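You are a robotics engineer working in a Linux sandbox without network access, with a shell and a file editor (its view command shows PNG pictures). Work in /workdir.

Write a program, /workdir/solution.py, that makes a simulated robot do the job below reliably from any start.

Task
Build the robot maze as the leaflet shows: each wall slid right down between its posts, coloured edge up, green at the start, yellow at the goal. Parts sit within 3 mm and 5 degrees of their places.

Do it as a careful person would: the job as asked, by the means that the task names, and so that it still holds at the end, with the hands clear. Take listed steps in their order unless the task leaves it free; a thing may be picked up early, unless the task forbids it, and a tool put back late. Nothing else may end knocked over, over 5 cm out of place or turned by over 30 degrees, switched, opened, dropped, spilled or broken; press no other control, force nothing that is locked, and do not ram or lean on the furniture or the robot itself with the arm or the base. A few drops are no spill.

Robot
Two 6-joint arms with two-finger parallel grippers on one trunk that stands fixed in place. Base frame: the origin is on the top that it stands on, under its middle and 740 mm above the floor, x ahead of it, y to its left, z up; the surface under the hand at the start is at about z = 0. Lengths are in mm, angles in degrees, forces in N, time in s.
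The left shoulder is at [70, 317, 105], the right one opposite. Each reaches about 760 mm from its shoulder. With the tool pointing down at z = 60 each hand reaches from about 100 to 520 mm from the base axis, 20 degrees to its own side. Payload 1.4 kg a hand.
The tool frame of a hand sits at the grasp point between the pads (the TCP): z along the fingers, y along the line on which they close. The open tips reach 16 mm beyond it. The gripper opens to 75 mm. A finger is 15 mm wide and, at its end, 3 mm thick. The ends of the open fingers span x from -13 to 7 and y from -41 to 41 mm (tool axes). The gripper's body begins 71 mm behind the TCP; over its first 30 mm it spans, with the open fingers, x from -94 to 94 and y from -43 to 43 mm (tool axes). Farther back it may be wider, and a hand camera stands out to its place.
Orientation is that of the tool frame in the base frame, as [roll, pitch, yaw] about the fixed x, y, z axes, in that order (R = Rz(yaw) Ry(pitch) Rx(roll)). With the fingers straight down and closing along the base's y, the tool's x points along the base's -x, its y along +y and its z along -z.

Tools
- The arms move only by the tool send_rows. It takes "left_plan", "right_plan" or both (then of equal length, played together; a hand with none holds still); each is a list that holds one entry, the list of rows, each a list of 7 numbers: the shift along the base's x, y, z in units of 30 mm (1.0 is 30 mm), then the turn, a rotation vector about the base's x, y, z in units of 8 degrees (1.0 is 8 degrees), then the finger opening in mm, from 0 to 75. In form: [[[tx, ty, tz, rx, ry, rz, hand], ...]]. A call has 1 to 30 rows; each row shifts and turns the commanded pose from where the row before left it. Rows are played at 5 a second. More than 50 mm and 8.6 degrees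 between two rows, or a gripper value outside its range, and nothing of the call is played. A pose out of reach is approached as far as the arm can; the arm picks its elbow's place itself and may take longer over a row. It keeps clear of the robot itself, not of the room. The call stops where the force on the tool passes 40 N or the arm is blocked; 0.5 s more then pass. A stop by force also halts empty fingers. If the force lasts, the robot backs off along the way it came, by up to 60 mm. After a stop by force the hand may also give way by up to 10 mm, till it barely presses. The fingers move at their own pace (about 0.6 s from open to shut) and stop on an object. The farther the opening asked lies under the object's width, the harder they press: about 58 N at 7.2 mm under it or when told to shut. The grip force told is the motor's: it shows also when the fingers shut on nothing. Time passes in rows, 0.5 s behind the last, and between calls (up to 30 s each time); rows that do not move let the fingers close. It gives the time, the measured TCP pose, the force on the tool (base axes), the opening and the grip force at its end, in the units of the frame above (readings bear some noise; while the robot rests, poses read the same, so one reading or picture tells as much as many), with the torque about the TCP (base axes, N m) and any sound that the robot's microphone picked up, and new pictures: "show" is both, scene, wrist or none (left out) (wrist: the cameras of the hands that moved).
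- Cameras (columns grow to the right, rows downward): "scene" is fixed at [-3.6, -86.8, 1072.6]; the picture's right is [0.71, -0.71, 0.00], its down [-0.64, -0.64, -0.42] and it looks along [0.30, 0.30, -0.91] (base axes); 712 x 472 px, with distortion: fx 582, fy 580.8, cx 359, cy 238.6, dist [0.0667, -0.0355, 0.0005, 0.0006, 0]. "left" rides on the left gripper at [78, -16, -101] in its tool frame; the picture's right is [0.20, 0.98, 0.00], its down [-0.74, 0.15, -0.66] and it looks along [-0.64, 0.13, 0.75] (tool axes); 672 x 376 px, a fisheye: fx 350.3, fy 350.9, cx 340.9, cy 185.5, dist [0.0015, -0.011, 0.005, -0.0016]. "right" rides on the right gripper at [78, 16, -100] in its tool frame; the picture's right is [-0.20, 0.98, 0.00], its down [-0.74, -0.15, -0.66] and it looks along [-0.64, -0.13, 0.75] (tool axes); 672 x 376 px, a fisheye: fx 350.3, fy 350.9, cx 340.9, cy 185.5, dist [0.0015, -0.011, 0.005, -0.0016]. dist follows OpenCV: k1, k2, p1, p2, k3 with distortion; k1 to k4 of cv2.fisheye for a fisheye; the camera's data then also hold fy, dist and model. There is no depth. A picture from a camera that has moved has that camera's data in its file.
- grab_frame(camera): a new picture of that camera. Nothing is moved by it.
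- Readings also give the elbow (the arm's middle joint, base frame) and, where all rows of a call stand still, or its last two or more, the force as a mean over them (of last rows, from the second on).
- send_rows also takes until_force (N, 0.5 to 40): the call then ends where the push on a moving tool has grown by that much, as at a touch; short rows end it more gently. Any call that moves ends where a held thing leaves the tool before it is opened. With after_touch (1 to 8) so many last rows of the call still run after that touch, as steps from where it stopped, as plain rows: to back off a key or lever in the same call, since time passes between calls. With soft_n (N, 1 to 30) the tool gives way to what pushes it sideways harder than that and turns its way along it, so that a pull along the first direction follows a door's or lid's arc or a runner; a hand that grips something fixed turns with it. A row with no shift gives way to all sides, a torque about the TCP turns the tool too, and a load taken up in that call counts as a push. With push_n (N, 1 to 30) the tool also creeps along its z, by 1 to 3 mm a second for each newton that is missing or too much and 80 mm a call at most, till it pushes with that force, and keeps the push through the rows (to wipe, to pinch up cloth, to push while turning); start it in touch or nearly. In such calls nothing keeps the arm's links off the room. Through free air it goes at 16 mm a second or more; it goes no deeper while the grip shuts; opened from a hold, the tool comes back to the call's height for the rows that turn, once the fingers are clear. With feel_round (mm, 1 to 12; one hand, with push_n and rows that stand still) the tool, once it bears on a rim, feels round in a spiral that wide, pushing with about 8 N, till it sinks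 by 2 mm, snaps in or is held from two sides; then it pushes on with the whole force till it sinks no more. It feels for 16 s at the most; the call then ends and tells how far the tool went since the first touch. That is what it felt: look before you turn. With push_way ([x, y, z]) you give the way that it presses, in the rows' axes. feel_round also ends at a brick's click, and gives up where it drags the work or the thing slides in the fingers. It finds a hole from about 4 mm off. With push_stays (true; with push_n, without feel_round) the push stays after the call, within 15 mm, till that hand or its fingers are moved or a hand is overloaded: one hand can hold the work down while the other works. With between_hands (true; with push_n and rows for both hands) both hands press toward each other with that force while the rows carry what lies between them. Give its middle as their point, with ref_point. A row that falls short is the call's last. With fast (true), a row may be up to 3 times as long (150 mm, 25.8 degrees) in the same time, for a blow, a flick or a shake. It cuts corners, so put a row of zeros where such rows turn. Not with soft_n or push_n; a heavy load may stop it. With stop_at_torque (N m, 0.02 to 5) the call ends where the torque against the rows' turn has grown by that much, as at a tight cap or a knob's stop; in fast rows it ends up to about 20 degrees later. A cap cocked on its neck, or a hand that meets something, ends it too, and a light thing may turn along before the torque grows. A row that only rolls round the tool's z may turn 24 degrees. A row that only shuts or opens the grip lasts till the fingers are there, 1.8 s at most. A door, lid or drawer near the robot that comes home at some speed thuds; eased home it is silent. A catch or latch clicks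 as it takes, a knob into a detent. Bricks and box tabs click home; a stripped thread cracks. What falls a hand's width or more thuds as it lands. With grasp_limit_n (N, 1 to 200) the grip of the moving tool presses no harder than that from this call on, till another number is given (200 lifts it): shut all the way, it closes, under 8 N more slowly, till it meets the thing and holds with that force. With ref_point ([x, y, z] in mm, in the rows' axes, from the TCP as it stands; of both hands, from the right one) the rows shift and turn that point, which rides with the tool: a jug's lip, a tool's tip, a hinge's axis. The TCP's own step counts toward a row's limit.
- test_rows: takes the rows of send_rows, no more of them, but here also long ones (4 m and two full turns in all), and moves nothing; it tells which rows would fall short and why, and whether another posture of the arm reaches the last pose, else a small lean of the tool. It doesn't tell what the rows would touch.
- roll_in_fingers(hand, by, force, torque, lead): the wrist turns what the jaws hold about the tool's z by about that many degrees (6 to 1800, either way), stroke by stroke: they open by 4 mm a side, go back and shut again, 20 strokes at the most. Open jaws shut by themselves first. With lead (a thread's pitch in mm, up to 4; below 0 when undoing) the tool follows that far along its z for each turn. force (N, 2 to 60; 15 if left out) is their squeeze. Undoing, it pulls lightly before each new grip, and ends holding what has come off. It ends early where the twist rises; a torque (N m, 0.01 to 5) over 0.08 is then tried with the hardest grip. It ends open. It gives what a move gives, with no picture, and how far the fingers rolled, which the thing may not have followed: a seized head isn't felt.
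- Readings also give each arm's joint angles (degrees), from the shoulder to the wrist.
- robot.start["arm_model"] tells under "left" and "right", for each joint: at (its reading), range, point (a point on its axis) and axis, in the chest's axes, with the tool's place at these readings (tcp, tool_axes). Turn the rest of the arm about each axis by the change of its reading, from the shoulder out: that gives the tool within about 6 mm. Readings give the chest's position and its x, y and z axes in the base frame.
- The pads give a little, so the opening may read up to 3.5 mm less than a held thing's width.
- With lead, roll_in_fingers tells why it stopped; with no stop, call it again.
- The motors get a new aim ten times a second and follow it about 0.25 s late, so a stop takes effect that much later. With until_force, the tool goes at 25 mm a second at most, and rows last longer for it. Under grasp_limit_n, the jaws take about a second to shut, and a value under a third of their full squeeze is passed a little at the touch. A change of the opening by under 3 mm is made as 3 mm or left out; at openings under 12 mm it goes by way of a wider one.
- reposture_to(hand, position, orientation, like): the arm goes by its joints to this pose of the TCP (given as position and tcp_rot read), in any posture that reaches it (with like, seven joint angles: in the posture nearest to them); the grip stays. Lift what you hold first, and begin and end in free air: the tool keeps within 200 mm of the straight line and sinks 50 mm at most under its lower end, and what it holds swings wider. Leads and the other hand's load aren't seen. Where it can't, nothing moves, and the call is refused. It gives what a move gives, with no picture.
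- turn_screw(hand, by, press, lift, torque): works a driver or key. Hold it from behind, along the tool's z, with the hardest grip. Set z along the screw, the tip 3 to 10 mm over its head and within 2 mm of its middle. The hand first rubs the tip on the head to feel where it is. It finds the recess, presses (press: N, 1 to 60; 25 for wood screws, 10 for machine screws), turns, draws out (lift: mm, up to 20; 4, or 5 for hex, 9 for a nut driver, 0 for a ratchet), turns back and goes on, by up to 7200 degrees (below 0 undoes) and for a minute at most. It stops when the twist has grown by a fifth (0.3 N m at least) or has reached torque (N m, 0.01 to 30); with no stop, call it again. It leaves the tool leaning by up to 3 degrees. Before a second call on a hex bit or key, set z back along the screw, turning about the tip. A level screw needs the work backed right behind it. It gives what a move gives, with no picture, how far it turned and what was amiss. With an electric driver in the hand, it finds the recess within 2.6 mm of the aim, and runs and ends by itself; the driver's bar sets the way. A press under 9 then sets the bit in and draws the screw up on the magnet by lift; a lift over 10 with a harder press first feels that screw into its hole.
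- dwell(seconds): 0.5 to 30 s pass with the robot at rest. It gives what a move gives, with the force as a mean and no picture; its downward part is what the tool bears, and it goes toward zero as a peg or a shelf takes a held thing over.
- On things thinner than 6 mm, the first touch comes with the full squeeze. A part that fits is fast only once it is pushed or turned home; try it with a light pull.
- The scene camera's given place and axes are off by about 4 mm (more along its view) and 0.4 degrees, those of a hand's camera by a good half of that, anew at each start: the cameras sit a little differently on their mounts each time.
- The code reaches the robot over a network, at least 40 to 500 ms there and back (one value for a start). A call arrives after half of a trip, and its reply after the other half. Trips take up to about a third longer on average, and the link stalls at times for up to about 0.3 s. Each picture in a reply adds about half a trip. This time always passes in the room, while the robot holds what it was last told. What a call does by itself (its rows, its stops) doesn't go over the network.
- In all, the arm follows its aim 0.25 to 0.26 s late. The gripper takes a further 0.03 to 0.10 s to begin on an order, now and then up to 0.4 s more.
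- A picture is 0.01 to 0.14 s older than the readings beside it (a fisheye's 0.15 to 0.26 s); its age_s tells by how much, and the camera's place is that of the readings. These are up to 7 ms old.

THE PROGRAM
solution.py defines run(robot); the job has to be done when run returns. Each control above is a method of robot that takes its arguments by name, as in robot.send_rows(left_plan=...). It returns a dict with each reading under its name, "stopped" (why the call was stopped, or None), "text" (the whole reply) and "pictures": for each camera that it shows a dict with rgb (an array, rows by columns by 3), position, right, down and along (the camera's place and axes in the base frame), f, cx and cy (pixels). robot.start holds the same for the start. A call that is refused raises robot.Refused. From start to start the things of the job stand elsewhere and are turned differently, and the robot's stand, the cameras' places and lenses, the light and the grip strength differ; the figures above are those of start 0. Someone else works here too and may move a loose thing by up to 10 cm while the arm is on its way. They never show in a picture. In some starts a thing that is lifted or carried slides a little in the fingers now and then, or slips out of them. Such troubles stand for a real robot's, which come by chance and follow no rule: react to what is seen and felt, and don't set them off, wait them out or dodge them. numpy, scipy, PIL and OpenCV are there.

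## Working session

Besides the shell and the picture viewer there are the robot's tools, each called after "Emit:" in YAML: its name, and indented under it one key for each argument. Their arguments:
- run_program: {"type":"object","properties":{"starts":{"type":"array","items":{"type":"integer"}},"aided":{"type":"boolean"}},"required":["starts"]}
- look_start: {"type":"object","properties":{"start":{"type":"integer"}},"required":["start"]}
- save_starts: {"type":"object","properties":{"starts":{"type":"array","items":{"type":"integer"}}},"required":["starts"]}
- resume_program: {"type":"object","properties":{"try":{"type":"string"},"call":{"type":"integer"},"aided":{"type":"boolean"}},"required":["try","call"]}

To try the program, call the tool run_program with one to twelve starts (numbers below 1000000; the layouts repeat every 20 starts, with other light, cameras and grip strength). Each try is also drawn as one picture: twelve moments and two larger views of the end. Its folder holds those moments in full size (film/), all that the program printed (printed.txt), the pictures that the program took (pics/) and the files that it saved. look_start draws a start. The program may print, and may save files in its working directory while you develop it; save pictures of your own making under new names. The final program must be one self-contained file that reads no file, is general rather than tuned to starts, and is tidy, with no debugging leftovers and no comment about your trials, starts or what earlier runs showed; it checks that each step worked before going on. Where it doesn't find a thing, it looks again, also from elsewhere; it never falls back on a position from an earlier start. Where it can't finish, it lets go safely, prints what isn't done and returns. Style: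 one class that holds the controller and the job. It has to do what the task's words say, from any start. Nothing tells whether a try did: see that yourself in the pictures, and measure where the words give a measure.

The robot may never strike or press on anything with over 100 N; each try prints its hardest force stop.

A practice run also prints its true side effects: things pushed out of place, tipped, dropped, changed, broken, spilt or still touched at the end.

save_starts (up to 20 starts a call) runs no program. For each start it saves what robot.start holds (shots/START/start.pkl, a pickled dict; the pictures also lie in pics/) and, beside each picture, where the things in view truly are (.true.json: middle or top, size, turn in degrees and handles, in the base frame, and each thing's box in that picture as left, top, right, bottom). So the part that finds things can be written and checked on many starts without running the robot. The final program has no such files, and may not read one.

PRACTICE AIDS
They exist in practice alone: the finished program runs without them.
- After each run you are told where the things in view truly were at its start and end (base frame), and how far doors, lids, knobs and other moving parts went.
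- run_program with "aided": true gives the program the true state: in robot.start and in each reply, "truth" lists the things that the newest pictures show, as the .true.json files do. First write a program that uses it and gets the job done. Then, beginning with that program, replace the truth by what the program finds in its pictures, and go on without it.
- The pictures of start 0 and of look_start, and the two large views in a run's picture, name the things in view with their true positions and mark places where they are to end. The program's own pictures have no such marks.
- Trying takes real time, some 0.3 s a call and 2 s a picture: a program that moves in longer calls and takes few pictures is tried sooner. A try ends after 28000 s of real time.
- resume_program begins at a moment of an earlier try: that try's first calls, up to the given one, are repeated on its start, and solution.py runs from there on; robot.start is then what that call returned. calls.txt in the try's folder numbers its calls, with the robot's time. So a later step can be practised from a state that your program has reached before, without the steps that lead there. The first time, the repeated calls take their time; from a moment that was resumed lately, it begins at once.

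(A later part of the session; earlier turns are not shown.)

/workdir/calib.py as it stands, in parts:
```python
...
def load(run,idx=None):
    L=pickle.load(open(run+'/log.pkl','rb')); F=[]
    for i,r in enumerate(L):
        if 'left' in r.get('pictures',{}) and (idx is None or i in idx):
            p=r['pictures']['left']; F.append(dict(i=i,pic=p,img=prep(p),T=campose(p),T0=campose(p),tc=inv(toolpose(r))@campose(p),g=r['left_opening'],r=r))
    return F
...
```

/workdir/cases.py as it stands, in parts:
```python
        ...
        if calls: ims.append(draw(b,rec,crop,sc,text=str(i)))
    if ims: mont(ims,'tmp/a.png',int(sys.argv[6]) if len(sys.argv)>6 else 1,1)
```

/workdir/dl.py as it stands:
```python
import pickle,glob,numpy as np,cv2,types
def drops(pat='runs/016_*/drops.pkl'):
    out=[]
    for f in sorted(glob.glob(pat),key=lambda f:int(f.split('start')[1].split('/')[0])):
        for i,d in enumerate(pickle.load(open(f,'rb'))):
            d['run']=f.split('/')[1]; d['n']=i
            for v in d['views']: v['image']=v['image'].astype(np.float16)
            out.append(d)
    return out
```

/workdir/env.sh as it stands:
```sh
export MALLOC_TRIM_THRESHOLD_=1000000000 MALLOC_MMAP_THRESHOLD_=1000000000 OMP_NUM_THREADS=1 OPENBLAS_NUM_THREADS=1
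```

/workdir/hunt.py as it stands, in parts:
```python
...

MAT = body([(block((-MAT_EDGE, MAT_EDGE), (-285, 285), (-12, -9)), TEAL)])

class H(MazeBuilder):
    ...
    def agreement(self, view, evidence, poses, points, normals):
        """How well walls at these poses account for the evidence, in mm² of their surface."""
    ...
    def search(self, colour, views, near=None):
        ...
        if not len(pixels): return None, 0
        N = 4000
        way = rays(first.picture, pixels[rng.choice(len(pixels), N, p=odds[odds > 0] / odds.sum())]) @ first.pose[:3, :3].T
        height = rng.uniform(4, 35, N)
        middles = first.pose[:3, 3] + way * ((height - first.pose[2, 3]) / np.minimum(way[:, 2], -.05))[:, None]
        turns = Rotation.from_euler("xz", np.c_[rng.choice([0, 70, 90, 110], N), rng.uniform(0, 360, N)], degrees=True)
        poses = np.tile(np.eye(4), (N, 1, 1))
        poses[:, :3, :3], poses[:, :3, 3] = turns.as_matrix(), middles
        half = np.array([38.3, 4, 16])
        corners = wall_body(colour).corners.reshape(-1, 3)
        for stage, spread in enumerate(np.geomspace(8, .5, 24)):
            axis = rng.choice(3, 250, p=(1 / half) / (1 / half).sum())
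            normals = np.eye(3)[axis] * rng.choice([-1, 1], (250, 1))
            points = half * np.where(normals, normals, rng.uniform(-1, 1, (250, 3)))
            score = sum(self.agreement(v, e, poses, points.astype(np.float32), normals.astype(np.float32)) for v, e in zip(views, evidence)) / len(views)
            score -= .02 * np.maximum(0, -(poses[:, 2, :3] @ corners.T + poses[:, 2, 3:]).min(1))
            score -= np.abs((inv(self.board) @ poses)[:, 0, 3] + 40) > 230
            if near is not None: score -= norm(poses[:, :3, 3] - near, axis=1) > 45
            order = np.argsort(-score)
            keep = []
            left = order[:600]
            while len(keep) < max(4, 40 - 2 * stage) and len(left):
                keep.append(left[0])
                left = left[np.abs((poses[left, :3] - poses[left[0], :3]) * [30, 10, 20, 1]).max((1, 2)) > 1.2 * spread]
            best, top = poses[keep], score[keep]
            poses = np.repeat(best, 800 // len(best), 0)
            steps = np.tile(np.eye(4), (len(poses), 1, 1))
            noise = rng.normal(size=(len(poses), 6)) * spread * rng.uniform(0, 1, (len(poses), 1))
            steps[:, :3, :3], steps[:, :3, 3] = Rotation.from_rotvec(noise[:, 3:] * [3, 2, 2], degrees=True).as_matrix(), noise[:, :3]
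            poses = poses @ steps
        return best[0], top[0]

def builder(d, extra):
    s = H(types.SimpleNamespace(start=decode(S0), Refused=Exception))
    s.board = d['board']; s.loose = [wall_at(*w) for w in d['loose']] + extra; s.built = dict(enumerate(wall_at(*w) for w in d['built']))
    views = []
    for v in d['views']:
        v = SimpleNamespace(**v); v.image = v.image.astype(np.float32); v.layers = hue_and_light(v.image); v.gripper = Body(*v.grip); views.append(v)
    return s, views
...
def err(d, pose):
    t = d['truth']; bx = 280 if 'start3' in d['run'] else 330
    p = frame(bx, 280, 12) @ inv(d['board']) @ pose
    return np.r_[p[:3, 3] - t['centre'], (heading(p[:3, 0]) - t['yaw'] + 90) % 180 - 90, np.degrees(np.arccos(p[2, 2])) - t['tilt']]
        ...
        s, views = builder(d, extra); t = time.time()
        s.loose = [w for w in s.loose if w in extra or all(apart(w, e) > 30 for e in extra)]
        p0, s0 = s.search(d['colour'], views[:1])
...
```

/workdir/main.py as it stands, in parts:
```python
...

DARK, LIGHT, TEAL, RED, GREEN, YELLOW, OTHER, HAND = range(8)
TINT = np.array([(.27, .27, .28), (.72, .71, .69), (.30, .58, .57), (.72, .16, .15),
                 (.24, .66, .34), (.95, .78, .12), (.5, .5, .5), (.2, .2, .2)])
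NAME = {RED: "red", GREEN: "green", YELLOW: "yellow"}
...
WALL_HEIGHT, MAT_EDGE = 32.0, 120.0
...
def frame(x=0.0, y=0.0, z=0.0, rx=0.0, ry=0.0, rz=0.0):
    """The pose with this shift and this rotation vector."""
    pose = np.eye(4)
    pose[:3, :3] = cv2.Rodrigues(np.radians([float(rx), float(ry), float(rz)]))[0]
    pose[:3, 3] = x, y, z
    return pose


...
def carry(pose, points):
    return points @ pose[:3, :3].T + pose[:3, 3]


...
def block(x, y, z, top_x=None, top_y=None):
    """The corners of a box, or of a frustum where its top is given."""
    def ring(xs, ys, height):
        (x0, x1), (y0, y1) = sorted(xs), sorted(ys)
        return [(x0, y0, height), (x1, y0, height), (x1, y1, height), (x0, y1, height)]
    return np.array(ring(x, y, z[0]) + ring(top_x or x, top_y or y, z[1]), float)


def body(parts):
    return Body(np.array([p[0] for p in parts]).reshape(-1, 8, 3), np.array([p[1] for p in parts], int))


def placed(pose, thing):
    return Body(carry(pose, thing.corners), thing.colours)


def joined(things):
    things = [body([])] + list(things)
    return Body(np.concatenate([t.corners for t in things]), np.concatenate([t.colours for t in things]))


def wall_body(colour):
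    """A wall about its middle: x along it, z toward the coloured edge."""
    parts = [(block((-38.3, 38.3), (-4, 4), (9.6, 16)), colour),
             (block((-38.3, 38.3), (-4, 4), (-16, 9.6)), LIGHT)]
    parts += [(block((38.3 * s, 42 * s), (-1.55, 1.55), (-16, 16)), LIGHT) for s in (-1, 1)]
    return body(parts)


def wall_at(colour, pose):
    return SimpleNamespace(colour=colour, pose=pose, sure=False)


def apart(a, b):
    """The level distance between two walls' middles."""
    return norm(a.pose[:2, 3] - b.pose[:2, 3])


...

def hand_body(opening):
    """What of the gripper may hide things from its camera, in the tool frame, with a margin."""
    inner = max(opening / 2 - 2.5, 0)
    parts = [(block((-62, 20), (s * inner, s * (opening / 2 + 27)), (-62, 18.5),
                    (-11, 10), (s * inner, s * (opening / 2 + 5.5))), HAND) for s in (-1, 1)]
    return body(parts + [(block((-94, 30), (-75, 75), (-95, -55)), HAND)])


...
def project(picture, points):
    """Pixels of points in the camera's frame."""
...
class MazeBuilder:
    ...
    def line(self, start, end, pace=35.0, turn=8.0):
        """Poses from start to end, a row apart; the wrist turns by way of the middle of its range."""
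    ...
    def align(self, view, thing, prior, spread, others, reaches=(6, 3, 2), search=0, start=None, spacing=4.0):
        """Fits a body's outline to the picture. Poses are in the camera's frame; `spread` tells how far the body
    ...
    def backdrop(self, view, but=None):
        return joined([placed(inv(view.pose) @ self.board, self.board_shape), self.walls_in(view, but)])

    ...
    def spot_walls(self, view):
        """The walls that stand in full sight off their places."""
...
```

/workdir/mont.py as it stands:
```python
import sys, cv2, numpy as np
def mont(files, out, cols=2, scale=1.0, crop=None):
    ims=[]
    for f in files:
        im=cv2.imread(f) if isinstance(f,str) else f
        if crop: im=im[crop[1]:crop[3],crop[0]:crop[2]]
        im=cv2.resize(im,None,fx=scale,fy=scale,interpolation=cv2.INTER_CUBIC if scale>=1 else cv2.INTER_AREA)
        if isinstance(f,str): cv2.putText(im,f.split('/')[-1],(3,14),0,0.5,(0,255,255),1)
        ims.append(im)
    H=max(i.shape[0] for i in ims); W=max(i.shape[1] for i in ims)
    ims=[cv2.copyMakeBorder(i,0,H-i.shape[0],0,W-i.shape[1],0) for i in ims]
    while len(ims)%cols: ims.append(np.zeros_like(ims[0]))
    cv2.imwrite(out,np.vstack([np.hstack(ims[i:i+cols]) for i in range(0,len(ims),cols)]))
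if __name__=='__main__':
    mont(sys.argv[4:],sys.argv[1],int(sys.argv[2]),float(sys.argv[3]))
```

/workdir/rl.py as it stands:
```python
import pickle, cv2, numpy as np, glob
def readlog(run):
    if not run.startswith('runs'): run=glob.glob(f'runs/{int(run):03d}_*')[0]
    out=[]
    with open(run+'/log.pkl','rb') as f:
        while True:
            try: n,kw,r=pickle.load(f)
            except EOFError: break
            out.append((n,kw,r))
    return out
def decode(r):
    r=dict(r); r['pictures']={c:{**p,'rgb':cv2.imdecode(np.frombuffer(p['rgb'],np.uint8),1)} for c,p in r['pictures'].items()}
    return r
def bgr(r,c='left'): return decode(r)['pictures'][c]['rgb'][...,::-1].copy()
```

```bash
cd /workdir && source env.sh && python3 - <<'EOF'
s=open('hunt.py').read()
a=s.index("        half = np.array([38.3, 4, 16])"); b=s.index("def builder")
s=s[:a]+'''        half = np.array([38.3, 4, 16])
        corners = wall_body(colour).corners.reshape(-1, 3)
        for stage, spread in enumerate(np.geomspace(7, .7, STAGES)):
            count = 150 if stage == 0 else 400
            axis = rng.choice(3, count, p=(1 / half) / (1 / half).sum())
            normals = np.eye(3)[axis] * rng.choice([-1, 1], (count, 1))
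            points = half * np.where(normals, normals, rng.uniform(-1, 1, (count, 3)))
            score = sum(self.agreement(v, e, poses, points.astype(np.float32), normals.astype(np.float32)) for v, e in zip(views, evidence)) / len(views)
            lowest = (poses[:, 2, :3] @ corners.T + poses[:, 2, 3:]).min(1)
            score -= .03 * np.abs(lowest - np.clip(lowest, 0, 20 if len(views) == 1 else 46))
            score -= (np.abs((inv(self.board) @ poses)[:, :2, 3] - [-40, 0]) > [230, 380]).any(1)
            if near is not None: score -= norm(poses[:, :3, 3] - near, axis=1) > 45
            keep, tops = [], []
            left = np.argsort(-score)
            while len(keep) < max(1, 24 - 2 * stage) and len(left):
                alike = np.abs((poses[left, :3] - poses[left[0], :3]) * [30, 10, 20, 1]).max((1, 2)) < 2.5 * spread
                mean = poses[left[alike][:1 + stage]].mean(0)
                mean[:3, :3] = Rotation.from_matrix(mean[:3, :3]).as_matrix()
                keep.append(mean); tops.append(score[left[0]])
                left = left[~alike]
            poses = np.repeat(keep, 600 // len(keep), 0)
            steps = np.tile(np.eye(4), (len(poses), 1, 1))
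            noise = rng.normal(size=(len(poses), 6)) * spread * rng.uniform(.2, 1, (len(poses), 1))
            steps[:, :3, :3], steps[:, :3, 3] = Rotation.from_rotvec(noise[:, 3:] * [4, 2, 2], degrees=True).as_matrix(), noise[:, :3]
            poses = poses @ steps
        return keep[0], tops[0]
STAGES=26
'''+s[b:]
s=s.replace("if w in extra or all(","if any(w is e for e in extra) or all(")
open('hunt.py','w').write(s)
EOF
timeout 570 python3 hunt.py 2>&1 | tail -40
```

```text
0 90 scene [-1.4 -0.5  2.1 -3.   3. ] 0.301 hand [-0.6  1.5  2.8 -3.9  2.9] 0.367 4.3
1 90 scene [-6.1 -4.4 20.6 -5.3 24.1] 0.138 hand [-0.1 -1.7  5.7 -1.2 15.7] 0.23 2.9
2 0 scene [ 4.1  1.7 -6.  -0.3  1.9] 0.347 hand [ 1.6  0.8 -0.3 -0.7  4.8] 0.329 2.9
3 90 scene [ 0.3 -0.4  2.6  0.6 -9. ] 0.315 hand [ -2.1  -0.    3.3  -2.4 -10. ] 0.348 2.9
4 109 scene [-6.3 -1.5 16.4  4.7  1.4] 0.267 hand [-0.7  0.5  0.7 -1.3  0.6] 0.351 2.8
5 73 scene [-0.5 -3.1  4.2  4.2  0.9] 0.344 hand [-0.5 -0.8  0.1  0.6 -5. ] 0.423 2.9
7 0 scene [-0.8  1.9 -0.6 -3.4  4.3] 0.257 hand [-0.4  0.1  1.2 -0.4  0.4] 0.39 2.9
8 0 scene [-1.   0.6 -2.   1.   4.1] 0.272 hand [-0.1 -1.1  0.8 -0.3  0.8] 0.385 2.8
9 99 scene [181.7 -61.3  11.8 -77.3 -96. ] 0.283 hand [ 0.7  2.3  0.3  0.1 -0.5] 0.316 2.8
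10 111 scene [ -7.3   1.4  16.6  -2.7 -68.7] 0.3 hand [ 17.7   8.2   4.3  -0.5 -35.3] 0.417 2.9
11 84 scene [-3.9 -4.2 10.3  1.3 18.9] 0.311 hand [-0.4  0.8  1.2 -0.1  1.9] 0.417 2.9
12 109 scene [ 0.1 -0.1  0.6 -0.5 -7.5] 0.237 hand [ 0.1 -0.2  0.9  0.3  0.9] 0.339 2.9
13 108 scene [-1.   0.2  4.6 -3.6  3.5] 0.273 hand [ 0.1 -1.9  0.5 -0.6  1.1] 0.358 2.8
14 73 scene [-1.4 -3.4  7.6 -1.3 -4.1] 0.368 hand [-0.1 -2.5  0.1 -0.   1.3] 0.473 3.0
15 84 scene [-5.1 -4.7 20.2 -5.4  4.7] 0.092 hand [-1.2 -1.2  0.9 -0.2  8.7] 0.178 2.9
16 0 scene [ 1.4  0.8 -5.2 -2.2  6. ] 0.26 hand [ 1.2  0.3 -0.7 -0.2  4.2] 0.391 2.8
17 90 scene [ -4.3  -3.3  12.9  -8.4 -28.7] 0.356 hand [-1.9  1.   0.8 -0.7 -2.6] 0.456 2.9
18 0 scene [ 4.8  0.2 -0.8 -0.4 17.5] 0.271 hand [ 1.8  0.6  0.8 -0.1  6.1] 0.405 2.9
19 0 scene [-1.5 -2.8  5.6 -1.3  1.6] 0.309 hand [ 0.9 -1.9 -1.1 -0.7  5.2] 0.368 2.9
20 80 scene [-5.1 -2.1 16.9 -0.3 -0.7] 0.405 hand [-2.  -0.3 -0.4  0.4 -2.3] 0.383 2.9
21 0 scene [-2.6 -1.4  0.5  2.2  7.8] 0.319 hand [ 0.4 -0.7  0.5  0.1  1.5] 0.363 2.9
22 0 scene [-1.4 -1.3  2.3 -1.7  8. ] 0.209 hand [ 3.6 -3.8 -4.2 -1.1  5.8] 0.413 2.9
23 90 scene [-0.3 -5.2  8.9 -2.2 11.4] 0.307 hand [-0.4  0.3  0.8 -0.8 -0.9] 0.383 2.9
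24 71 scene [-1.9 -2.8  7.3  1.1 11.3] 0.281 hand [ 0.4 -0.1 -1.5 -0.  -0.8] 0.316 3.0
25 90 scene [  2.1  -3.2   2.4   0.1 -24.8] 0.372 hand [-0.6  2.1  0.3 -0.7 -1.8] 0.422 2.9
26 0 scene [-3.6 -7.1 10.4 -4.8 13.9] 0.243 hand [ 1.3  0.9 -0.3  0.   2.5] 0.401 3.0
27 110 scene [-4.3 -9.   5.9 -1.5 53.7] 0.187 hand [-2.  -0.1  1.7 -1.5  0.1] 0.368 2.9
28 71 scene [ -0.6  -2.5   5.4  -0.2 -14.2] 0.37 hand [ 0.8 -0.1 -0.8  0.8 -6.2] 0.385 2.8
29 90 scene [-0.2 -1.3  3.3  2.5  4.3] 0.413 hand [ 0.4 -0.6  0.3  0.4 -1.2] 0.477 2.9
30 107 scene [-0.7  0.  -5.   0.3 -6.4] 0.314 hand [-1.9  0.3 -0.2 -0.3 -2.4] 0.379 2.9
31 70 scene [-6.5 -7.6 10.  -1.3 -1.3] 0.403 hand [ 0.2  1.8  1.   0.2 -0.1] 0.555 2.8
32 0 scene [ 0.1 -2.2  2.1 -0.3  6.5] 0.393 hand [-0.1 -1.9  0.7 -0.5  3.2] 0.374 2.9
33 0 scene [ 0.4 -1.8  2.2  0.9  5.2] 0.417 hand [ 0.3 -0.9  0.4  0.8  1.5] 0.452 2.9
34 109 scene [-5.7 -5.9 12.  -0.1 -1.6] 0.291 hand [-0.5  1.2  1.  -0.2  0. ] 0.37 2.9
35 90 scene [-17.8 -16.1  14.2  -1.9 -72.8] 0.151 hand [-1.5  0.3  3.5 -1.1 -0.8] 0.356 2.9
```

```bash
cd /workdir && source env.sh && python3 - <<'EOF'
from hunt import *
from mont import mont
D=drops(); ims=[]
for k,vi,ys,z in ((14,1,-226,15),(14,2,-226,15),(31,1,226,15),(14,1,-226,7)):
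    d=D[k]; s,views=builder(d,[]); v=views[vi]
    X,Y=np.meshgrid(np.arange(-130,130,1/3),np.arange(-70,70,1/3))
    P=carry(inv(v.pose)@s.board,np.stack([X,Y+ys,X*0+z-12],-1))
    im=cv2.remap(v.picture['rgb'][...,::-1].copy(),project(v.picture,P).astype(np.float32),None,cv2.INTER_CUBIC)
    for x in range(-120,121,20): cv2.line(im,(3*(x+130),0),(3*(x+130),12),(0,255,255)); cv2.putText(im,str(x),(3*(x+130)-10,24),0,.35,(0,255,255))
    for y in range(-60,61,10): cv2.line(im,(0,3*(y+70)),(12,3*(y+70)),(0,255,255)); cv2.putText(im,str(y),(14,3*(y+70)+4),0,.35,(0,255,255))
    for x in (-92,-46,0,46,92):
        for sx in (-1,1):
            if z==15: cv2.rectangle(im,(int(3*(x+sx*4.7+130)),3*(70-30)),(int(3*(x+sx*8.7+130)),3*(70+30)),(255,0,0))
    ims.append(im)
mont(ims,'tmp/a.png',2,1)
EOF
```

```text
(no output)
```

View /workdir/tmp/a.png

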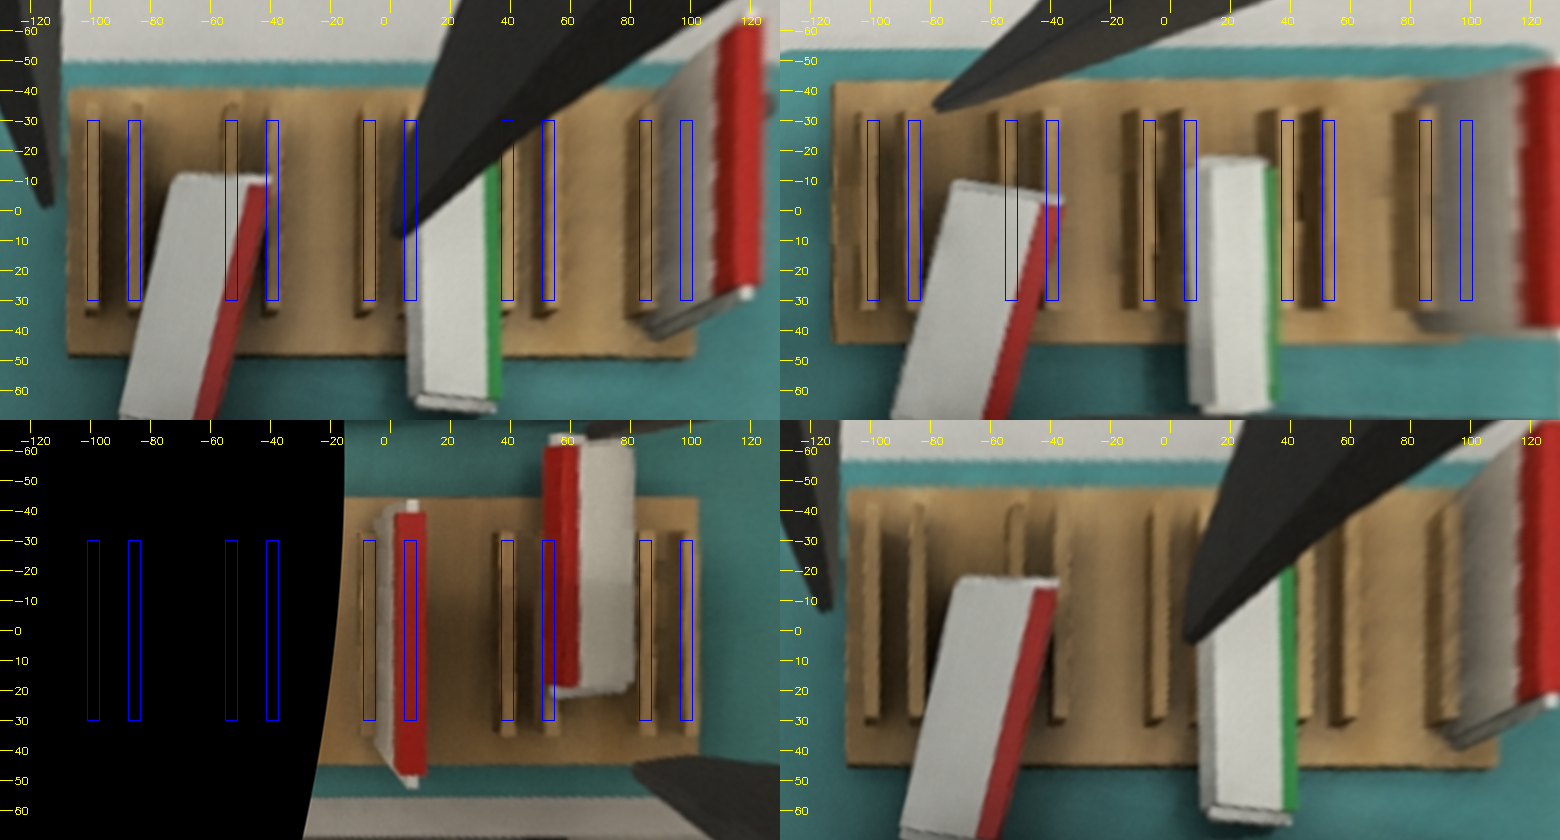

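```bash
cd /workdir && source env.sh && python3 - <<'EOF'
s=open('main.py').read()
def rep(a,b):
    global s
    assert s.count(a)==1,(s.count(a),a)
    s=s.replace(a,b)
rep('''DARK, LIGHT, TEAL, RED, GREEN, YELLOW, OTHER, HAND = range(8)
TINT = np.array([(.27, .27, .28), (.72, .71, .69), (.30, .58, .57), (.72, .16, .15),
''','''DARK, LIGHT, TEAL, WOOD, RED, GREEN, YELLOW, OTHER, HAND = range(9)
TINT = np.array([(.27, .27, .28), (.72, .71, .69), (.30, .58, .57), (.66, .50, .31), (.72, .16, .15),
''')
rep('''def hand_body(opening):''','''def racks_body():
    """The two racks beside the board and the mat under them, in the board's frame."""
    parts = []
    for y in (-226, 226):
        parts.append((block((-MAT_EDGE, MAT_EDGE), (-56, 56), (-12, -9)) + (0, y, 0), TEAL))
        parts.append((block((-109, 109), (-46, 46), (-9, -5)) + (0, y, 0), WOOD))
        parts += [(block((4.7 * s, 8.7 * s), (-33, 33), (-5, 3)) + (x, y, 0), WOOD)
                  for x in range(-92, 93, 46) for s in (-1, 1)]
    return body(parts)


def hand_body(opening):''')
open('main.py','w').write(s)
s=open('dl.py').read()
s=s.replace("            out.append(d)","""            up=lambda c:c+(c>=3)
            d['colour']=up(d['colour']); d['loose']=[(up(c),p) for c,p in d['loose']]; d['built']=[(up(c),p) for c,p in d['built']]
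            for v in d['views']: v['grip']=(v['grip'][0],up(v['grip'][1]))
            out.append(d)""")
open('dl.py','w').write(s)
s=open('hunt.py').read()
s=s.replace("MAT = body([(block((-MAT_EDGE, MAT_EDGE), (-285, 285), (-12, -9)), TEAL)])","MAT = racks_body()")
open('hunt.py','w').write(s)
EOF
cat > t_pol.py <<'EOF'
from hunt import *
import pickle
D=drops(); R=pickle.load(open('tmp/res.pkl','rb')); run=None
for k,d in enumerate(D):
    if d['run']!=run: extra=[]; run=d['run']
    if k not in R: continue
    s,views=builder(d,extra)
    s.loose=[w for w in s.loose if any(w is e for e in extra) or all(apart(w,e)>30 for e in extra)]
    p=R[k]; out=f"{k} {d['truth']['tilt']} {err(d,p)}"
    for v in views[1:]:
        others=joined([s.backdrop(v),placed(inv(v.pose)@s.board,MAT)])
        f=s.align(v,wall_body(d['colour']),inv(v.pose)@p,(3,3,3,8,5,5),others,(8,5,3,2),spacing=3.0)
        out+=f" | {err(d,v.pose@f.pose)} {f.share:.2f} {f.count}"
    st=[round(apart(w,wall_at(0,p))) for v in views for w in s.spot_walls(v) if apart(w,wall_at(0,p))<25 and w.colour==d['colour']]
    print(out,'standing',[int(any(apart(w,wall_at(0,p))<25 and w.colour==d['colour'] for w in s.spot_walls(v))) for v in views],flush=True)
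    extra.append(wall_at(d['colour'],v.pose@f.pose))
EOF
timeout 570 python3 t_pol.py
```

```text
0 90 [-0.6  1.5  2.8 -3.9  2.9] | [-1.2  1.1  3.6  0.3 -0.7] 0.99 144 | [-1.5 -0.3  2.9 -0.3 -0.7] 0.96 160 standing [0, 0, 0]
1 90 [-0.1 -1.7  5.7 -1.2 15.7] | [ 0.  -0.5  4.5 -0.2 15. ] 0.99 88 | [-0.9 -1.8  6.2 -1.2 10.4] 1.00 105 standing [0, 0, 0]
2 0 [ 1.6  0.8 -0.3 -0.7  4.8] | [ 1.1  0.2 -0.9 -0.2  2.2] 0.99 70 | [0.6 0.6 0.8 0.6 1. ] 0.91 153 standing [1, 1, 1]
3 90 [ -2.1  -0.    3.3  -2.4 -10. ] | [-1.1  0.8  1.9 -0.4 -0.4] 0.97 147 | [ 0.6 -0.   2.   1.1 13.9] 0.87 133 standing [0, 0, 0]
4 109 [-0.7  0.5  0.7 -1.3  0.6] | [-0.8 -0.4  1.7 -0.2 -0.8] 0.99 151 | [-0.9 -1.   1.2 -0.4  0.1] 0.99 145 standing [1, 0, 0]
5 73 [-0.5 -0.8  0.1  0.6 -5. ] | [-1.   0.2  0.9 -0.1 -1. ] 1.00 158 | [  0.3  -0.3  -0.4  -4.9 -11. ] 0.97 120 standing [1, 0, 0]
7 0 [-0.4  0.1  1.2 -0.4  0.4] | [-0.3  0.4  1.3 -0.4  0.4] 0.98 160 | [-0.4 -0.6  2.6  0.9  1.9] 0.99 136 standing [0, 0, 0]
8 0 [-0.1 -1.1  0.8 -0.3  0.8] | [ 0.1 -0.5  0.6  0.2  0.8] 0.92 95 | [-0.  -0.4  0.6  0.2  0.8] 0.94 164 standing [1, 1, 1]
9 99 [ 0.7  2.3  0.3  0.1 -0.5] | [ 0.1  0.4 -0.1  1.1 -1.8] 1.00 146 | [0.2 1.1 0.1 0.3 0.6] 0.99 133 standing [1, 0, 0]
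10 111 [ 17.7   8.2   4.3  -0.5 -35.3] | [ 17.6   8.8   4.9  -0.4 -34.9] 0.99 148 | [ 16.7   8.8   5.5  -0.7 -35.7] 0.99 134 standing [1, 1, 1]
11 84 [-0.4  0.8  1.2 -0.1  1.9] | [-1.4 -0.2  2.2 -0.1 -0.5] 0.98 146 | [-0.3  0.2  0.6 -0.2 -0.4] 0.99 148 standing [1, 0, 1]
12 109 [ 0.1 -0.2  0.9  0.3  0.9] | [-0.5  0.1  1.7  0.5  0.7] 0.99 140 | [-0.1 -0.1  1.3 -0.   0.4] 0.98 140 standing [1, 0, 0]
13 108 [ 0.1 -1.9  0.5 -0.6  1.1] | [-0.2 -0.1  1.9 -0.1 -0.2] 0.99 174 | [ 0.  -1.4  0.9  0.2  1. ] 1.00 154 standing [1, 0, 0]
14 73 [-0.1 -2.5  0.1 -0.   1.3] | [-0.3 -1.6  0.9 -0.1  0.3] 0.96 170 | [-0.8 -1.1  0.7  0.2 -5. ] 0.99 163 standing [1, 1, 0]
15 84 [-1.2 -1.2  0.9 -0.2  8.7] | [-0.9 -0.2  0.8  0.3  7.7] 0.99 99 | [-1.4 -0.3  0.8  0.1  4.8] 1.00 100 standing [1, 0, 0]
16 0 [ 1.2  0.3 -0.7 -0.2  4.2] | [-0.5  0.5  1.1  0.4  1.5] 0.99 158 | [-0.3  0.5 -0.7  0.2  1.3] 0.97 140 standing [1, 1, 1]
17 90 [-1.9  1.   0.8 -0.7 -2.6] | [-0.3  0.1  0.9  0.4  0.1] 1.00 163 | [-0.3  0.2  0.7  0.8  0.3] 1.00 167 standing [1, 1, 0]
18 0 [ 1.8  0.6  0.8 -0.1  6.1] | [0.5 1.5 1.  0.9 2.3] 0.98 128 | [-0.   0.3  0.2  0.1  0.5] 0.98 119 standing [1, 1, 1]
19 0 [ 0.9 -1.9 -1.1 -0.7  5.2] | [-0.4 -2.  -0.6 -0.5  2.4] 0.97 60 | [ 0.8 -0.2 -1.1  0.2  4.6] 1.00 130 standing [1, 1, 1]
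20 80 [-2.  -0.3 -0.4  0.4 -2.3] | [-0.9  0.4  0.2  0.5  1.7] 1.00 115 | [ 0.6 -0.5 -2.9  0.1 -2.8] 0.99 118 standing [0, 0, 1]
21 0 [ 0.4 -0.7  0.5  0.1  1.5] | [ 0.6 -0.3  0.7 -0.1  0.6] 0.99 163 | [ 0.2 -0.   1.3 -0.1  0.4] 0.98 171 standing [1, 1, 1]
22 0 [ 3.6 -3.8 -4.2 -1.1  5.8] | [ 2.2 -3.5 -1.1 -1.   2.3] 0.99 124 | [ 2.7  0.5 -3.5  0.5  3. ] 0.98 128 standing [1, 1, 1]
23 90 [-0.4  0.3  0.8 -0.8 -0.9] | [-0.2  0.4  1.1  0.2 -2.1] 1.00 135 | [ 0.3  0.4  0.5  1.2 -1.7] 1.00 147 standing [0, 0, 0]
24 71 [ 0.4 -0.1 -1.5 -0.  -0.8] | [-0.2 -0.6 -0.2 -0.2 -1.1] 1.00 136 | [-0.5 -0.2 -0.4 -0.3 -1.5] 0.99 83 standing [1, 1, 0]
25 90 [-0.6  2.1  0.3 -0.7 -1.8] | [ 0.  -0.1  0.8  0.2  0.7] 1.00 157 | [ 0.3  0.4 -0.6  0.4  0.5] 0.99 156 standing [1, 1, 0]
26 0 [ 1.3  0.9 -0.3  0.   2.5] | [-0.6  1.   2.  -0.1  1.3] 0.99 136 | [ 0.8  1.8 -0.9  0.   1.8] 0.98 115 standing [1, 1, 1]
27 110 [-2.  -0.1  1.7 -1.5  0.1] | [ 0.2 -0.  -0.4 -0.1  0.4] 0.96 116 | [-0.7 -0.8  2.6 -0.2  2.1] 0.99 148 standing [0, 0, 0]
28 71 [ 0.8 -0.1 -0.8  0.8 -6.2] | [ 0.2  0.2  0.2  0.8 -2.6] 0.99 132 | [ 0.4  1.8 -1.7  0.3 -1.8] 0.99 142 standing [1, 0, 1]
29 90 [ 0.4 -0.6  0.3  0.4 -1.2] | [ 0.6 -0.9 -0.9  0.7  1.2] 1.00 119 | [ 0.8 -0.2 -0.9 -0.  -1.7] 0.99 133 standing [1, 0, 1]
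30 107 [-1.9  0.3 -0.2 -0.3 -2.4] | [-0.4 -0.3 -0.1 -0.   1.1] 0.99 143 | [-0.1  0.2 -0.7 -0.6 -0.7] 1.00 110 standing [1, 0, 0]
31 70 [ 0.2  1.8  1.   0.2 -0.1] | [-0.5  1.4  2.2  0.4 -1.5] 1.00 170 | [ 0.4  0.7  0.5  0.1 -1. ] 0.98 163 standing [0, 1, 1]
32 0 [-0.1 -1.9  0.7 -0.5  3.2] | [-0.8 -0.8  1.5 -0.1  1.8] 0.96 121 | [-0.5 -0.4  1.   0.1  1. ] 1.00 127 standing [1, 1, 1]
33 0 [ 0.3 -0.9  0.4  0.8  1.5] | [-0.5 -0.3  0.5  0.1  1.8] 0.99 128 | [-0.  -0.1  0.4  1.1  2.6] 0.99 127 standing [1, 1, 1]
34 109 [-0.5  1.2  1.  -0.2  0. ] | [-0.3  0.7  1.6  0.1 -0.9] 0.98 164 | [-0.4  0.3  1.3  0.5  0.4] 1.00 159 standing [1, 0, 0]
35 90 [-1.5  0.3  3.5 -1.1 -0.8] | [-0.5  0.4  0.8 -0.4 -1.7] 1.00 147 | [-1.4 -0.1  2.2 -0.2 -2.3] 0.99 155 standing [0, 1, 1]
```

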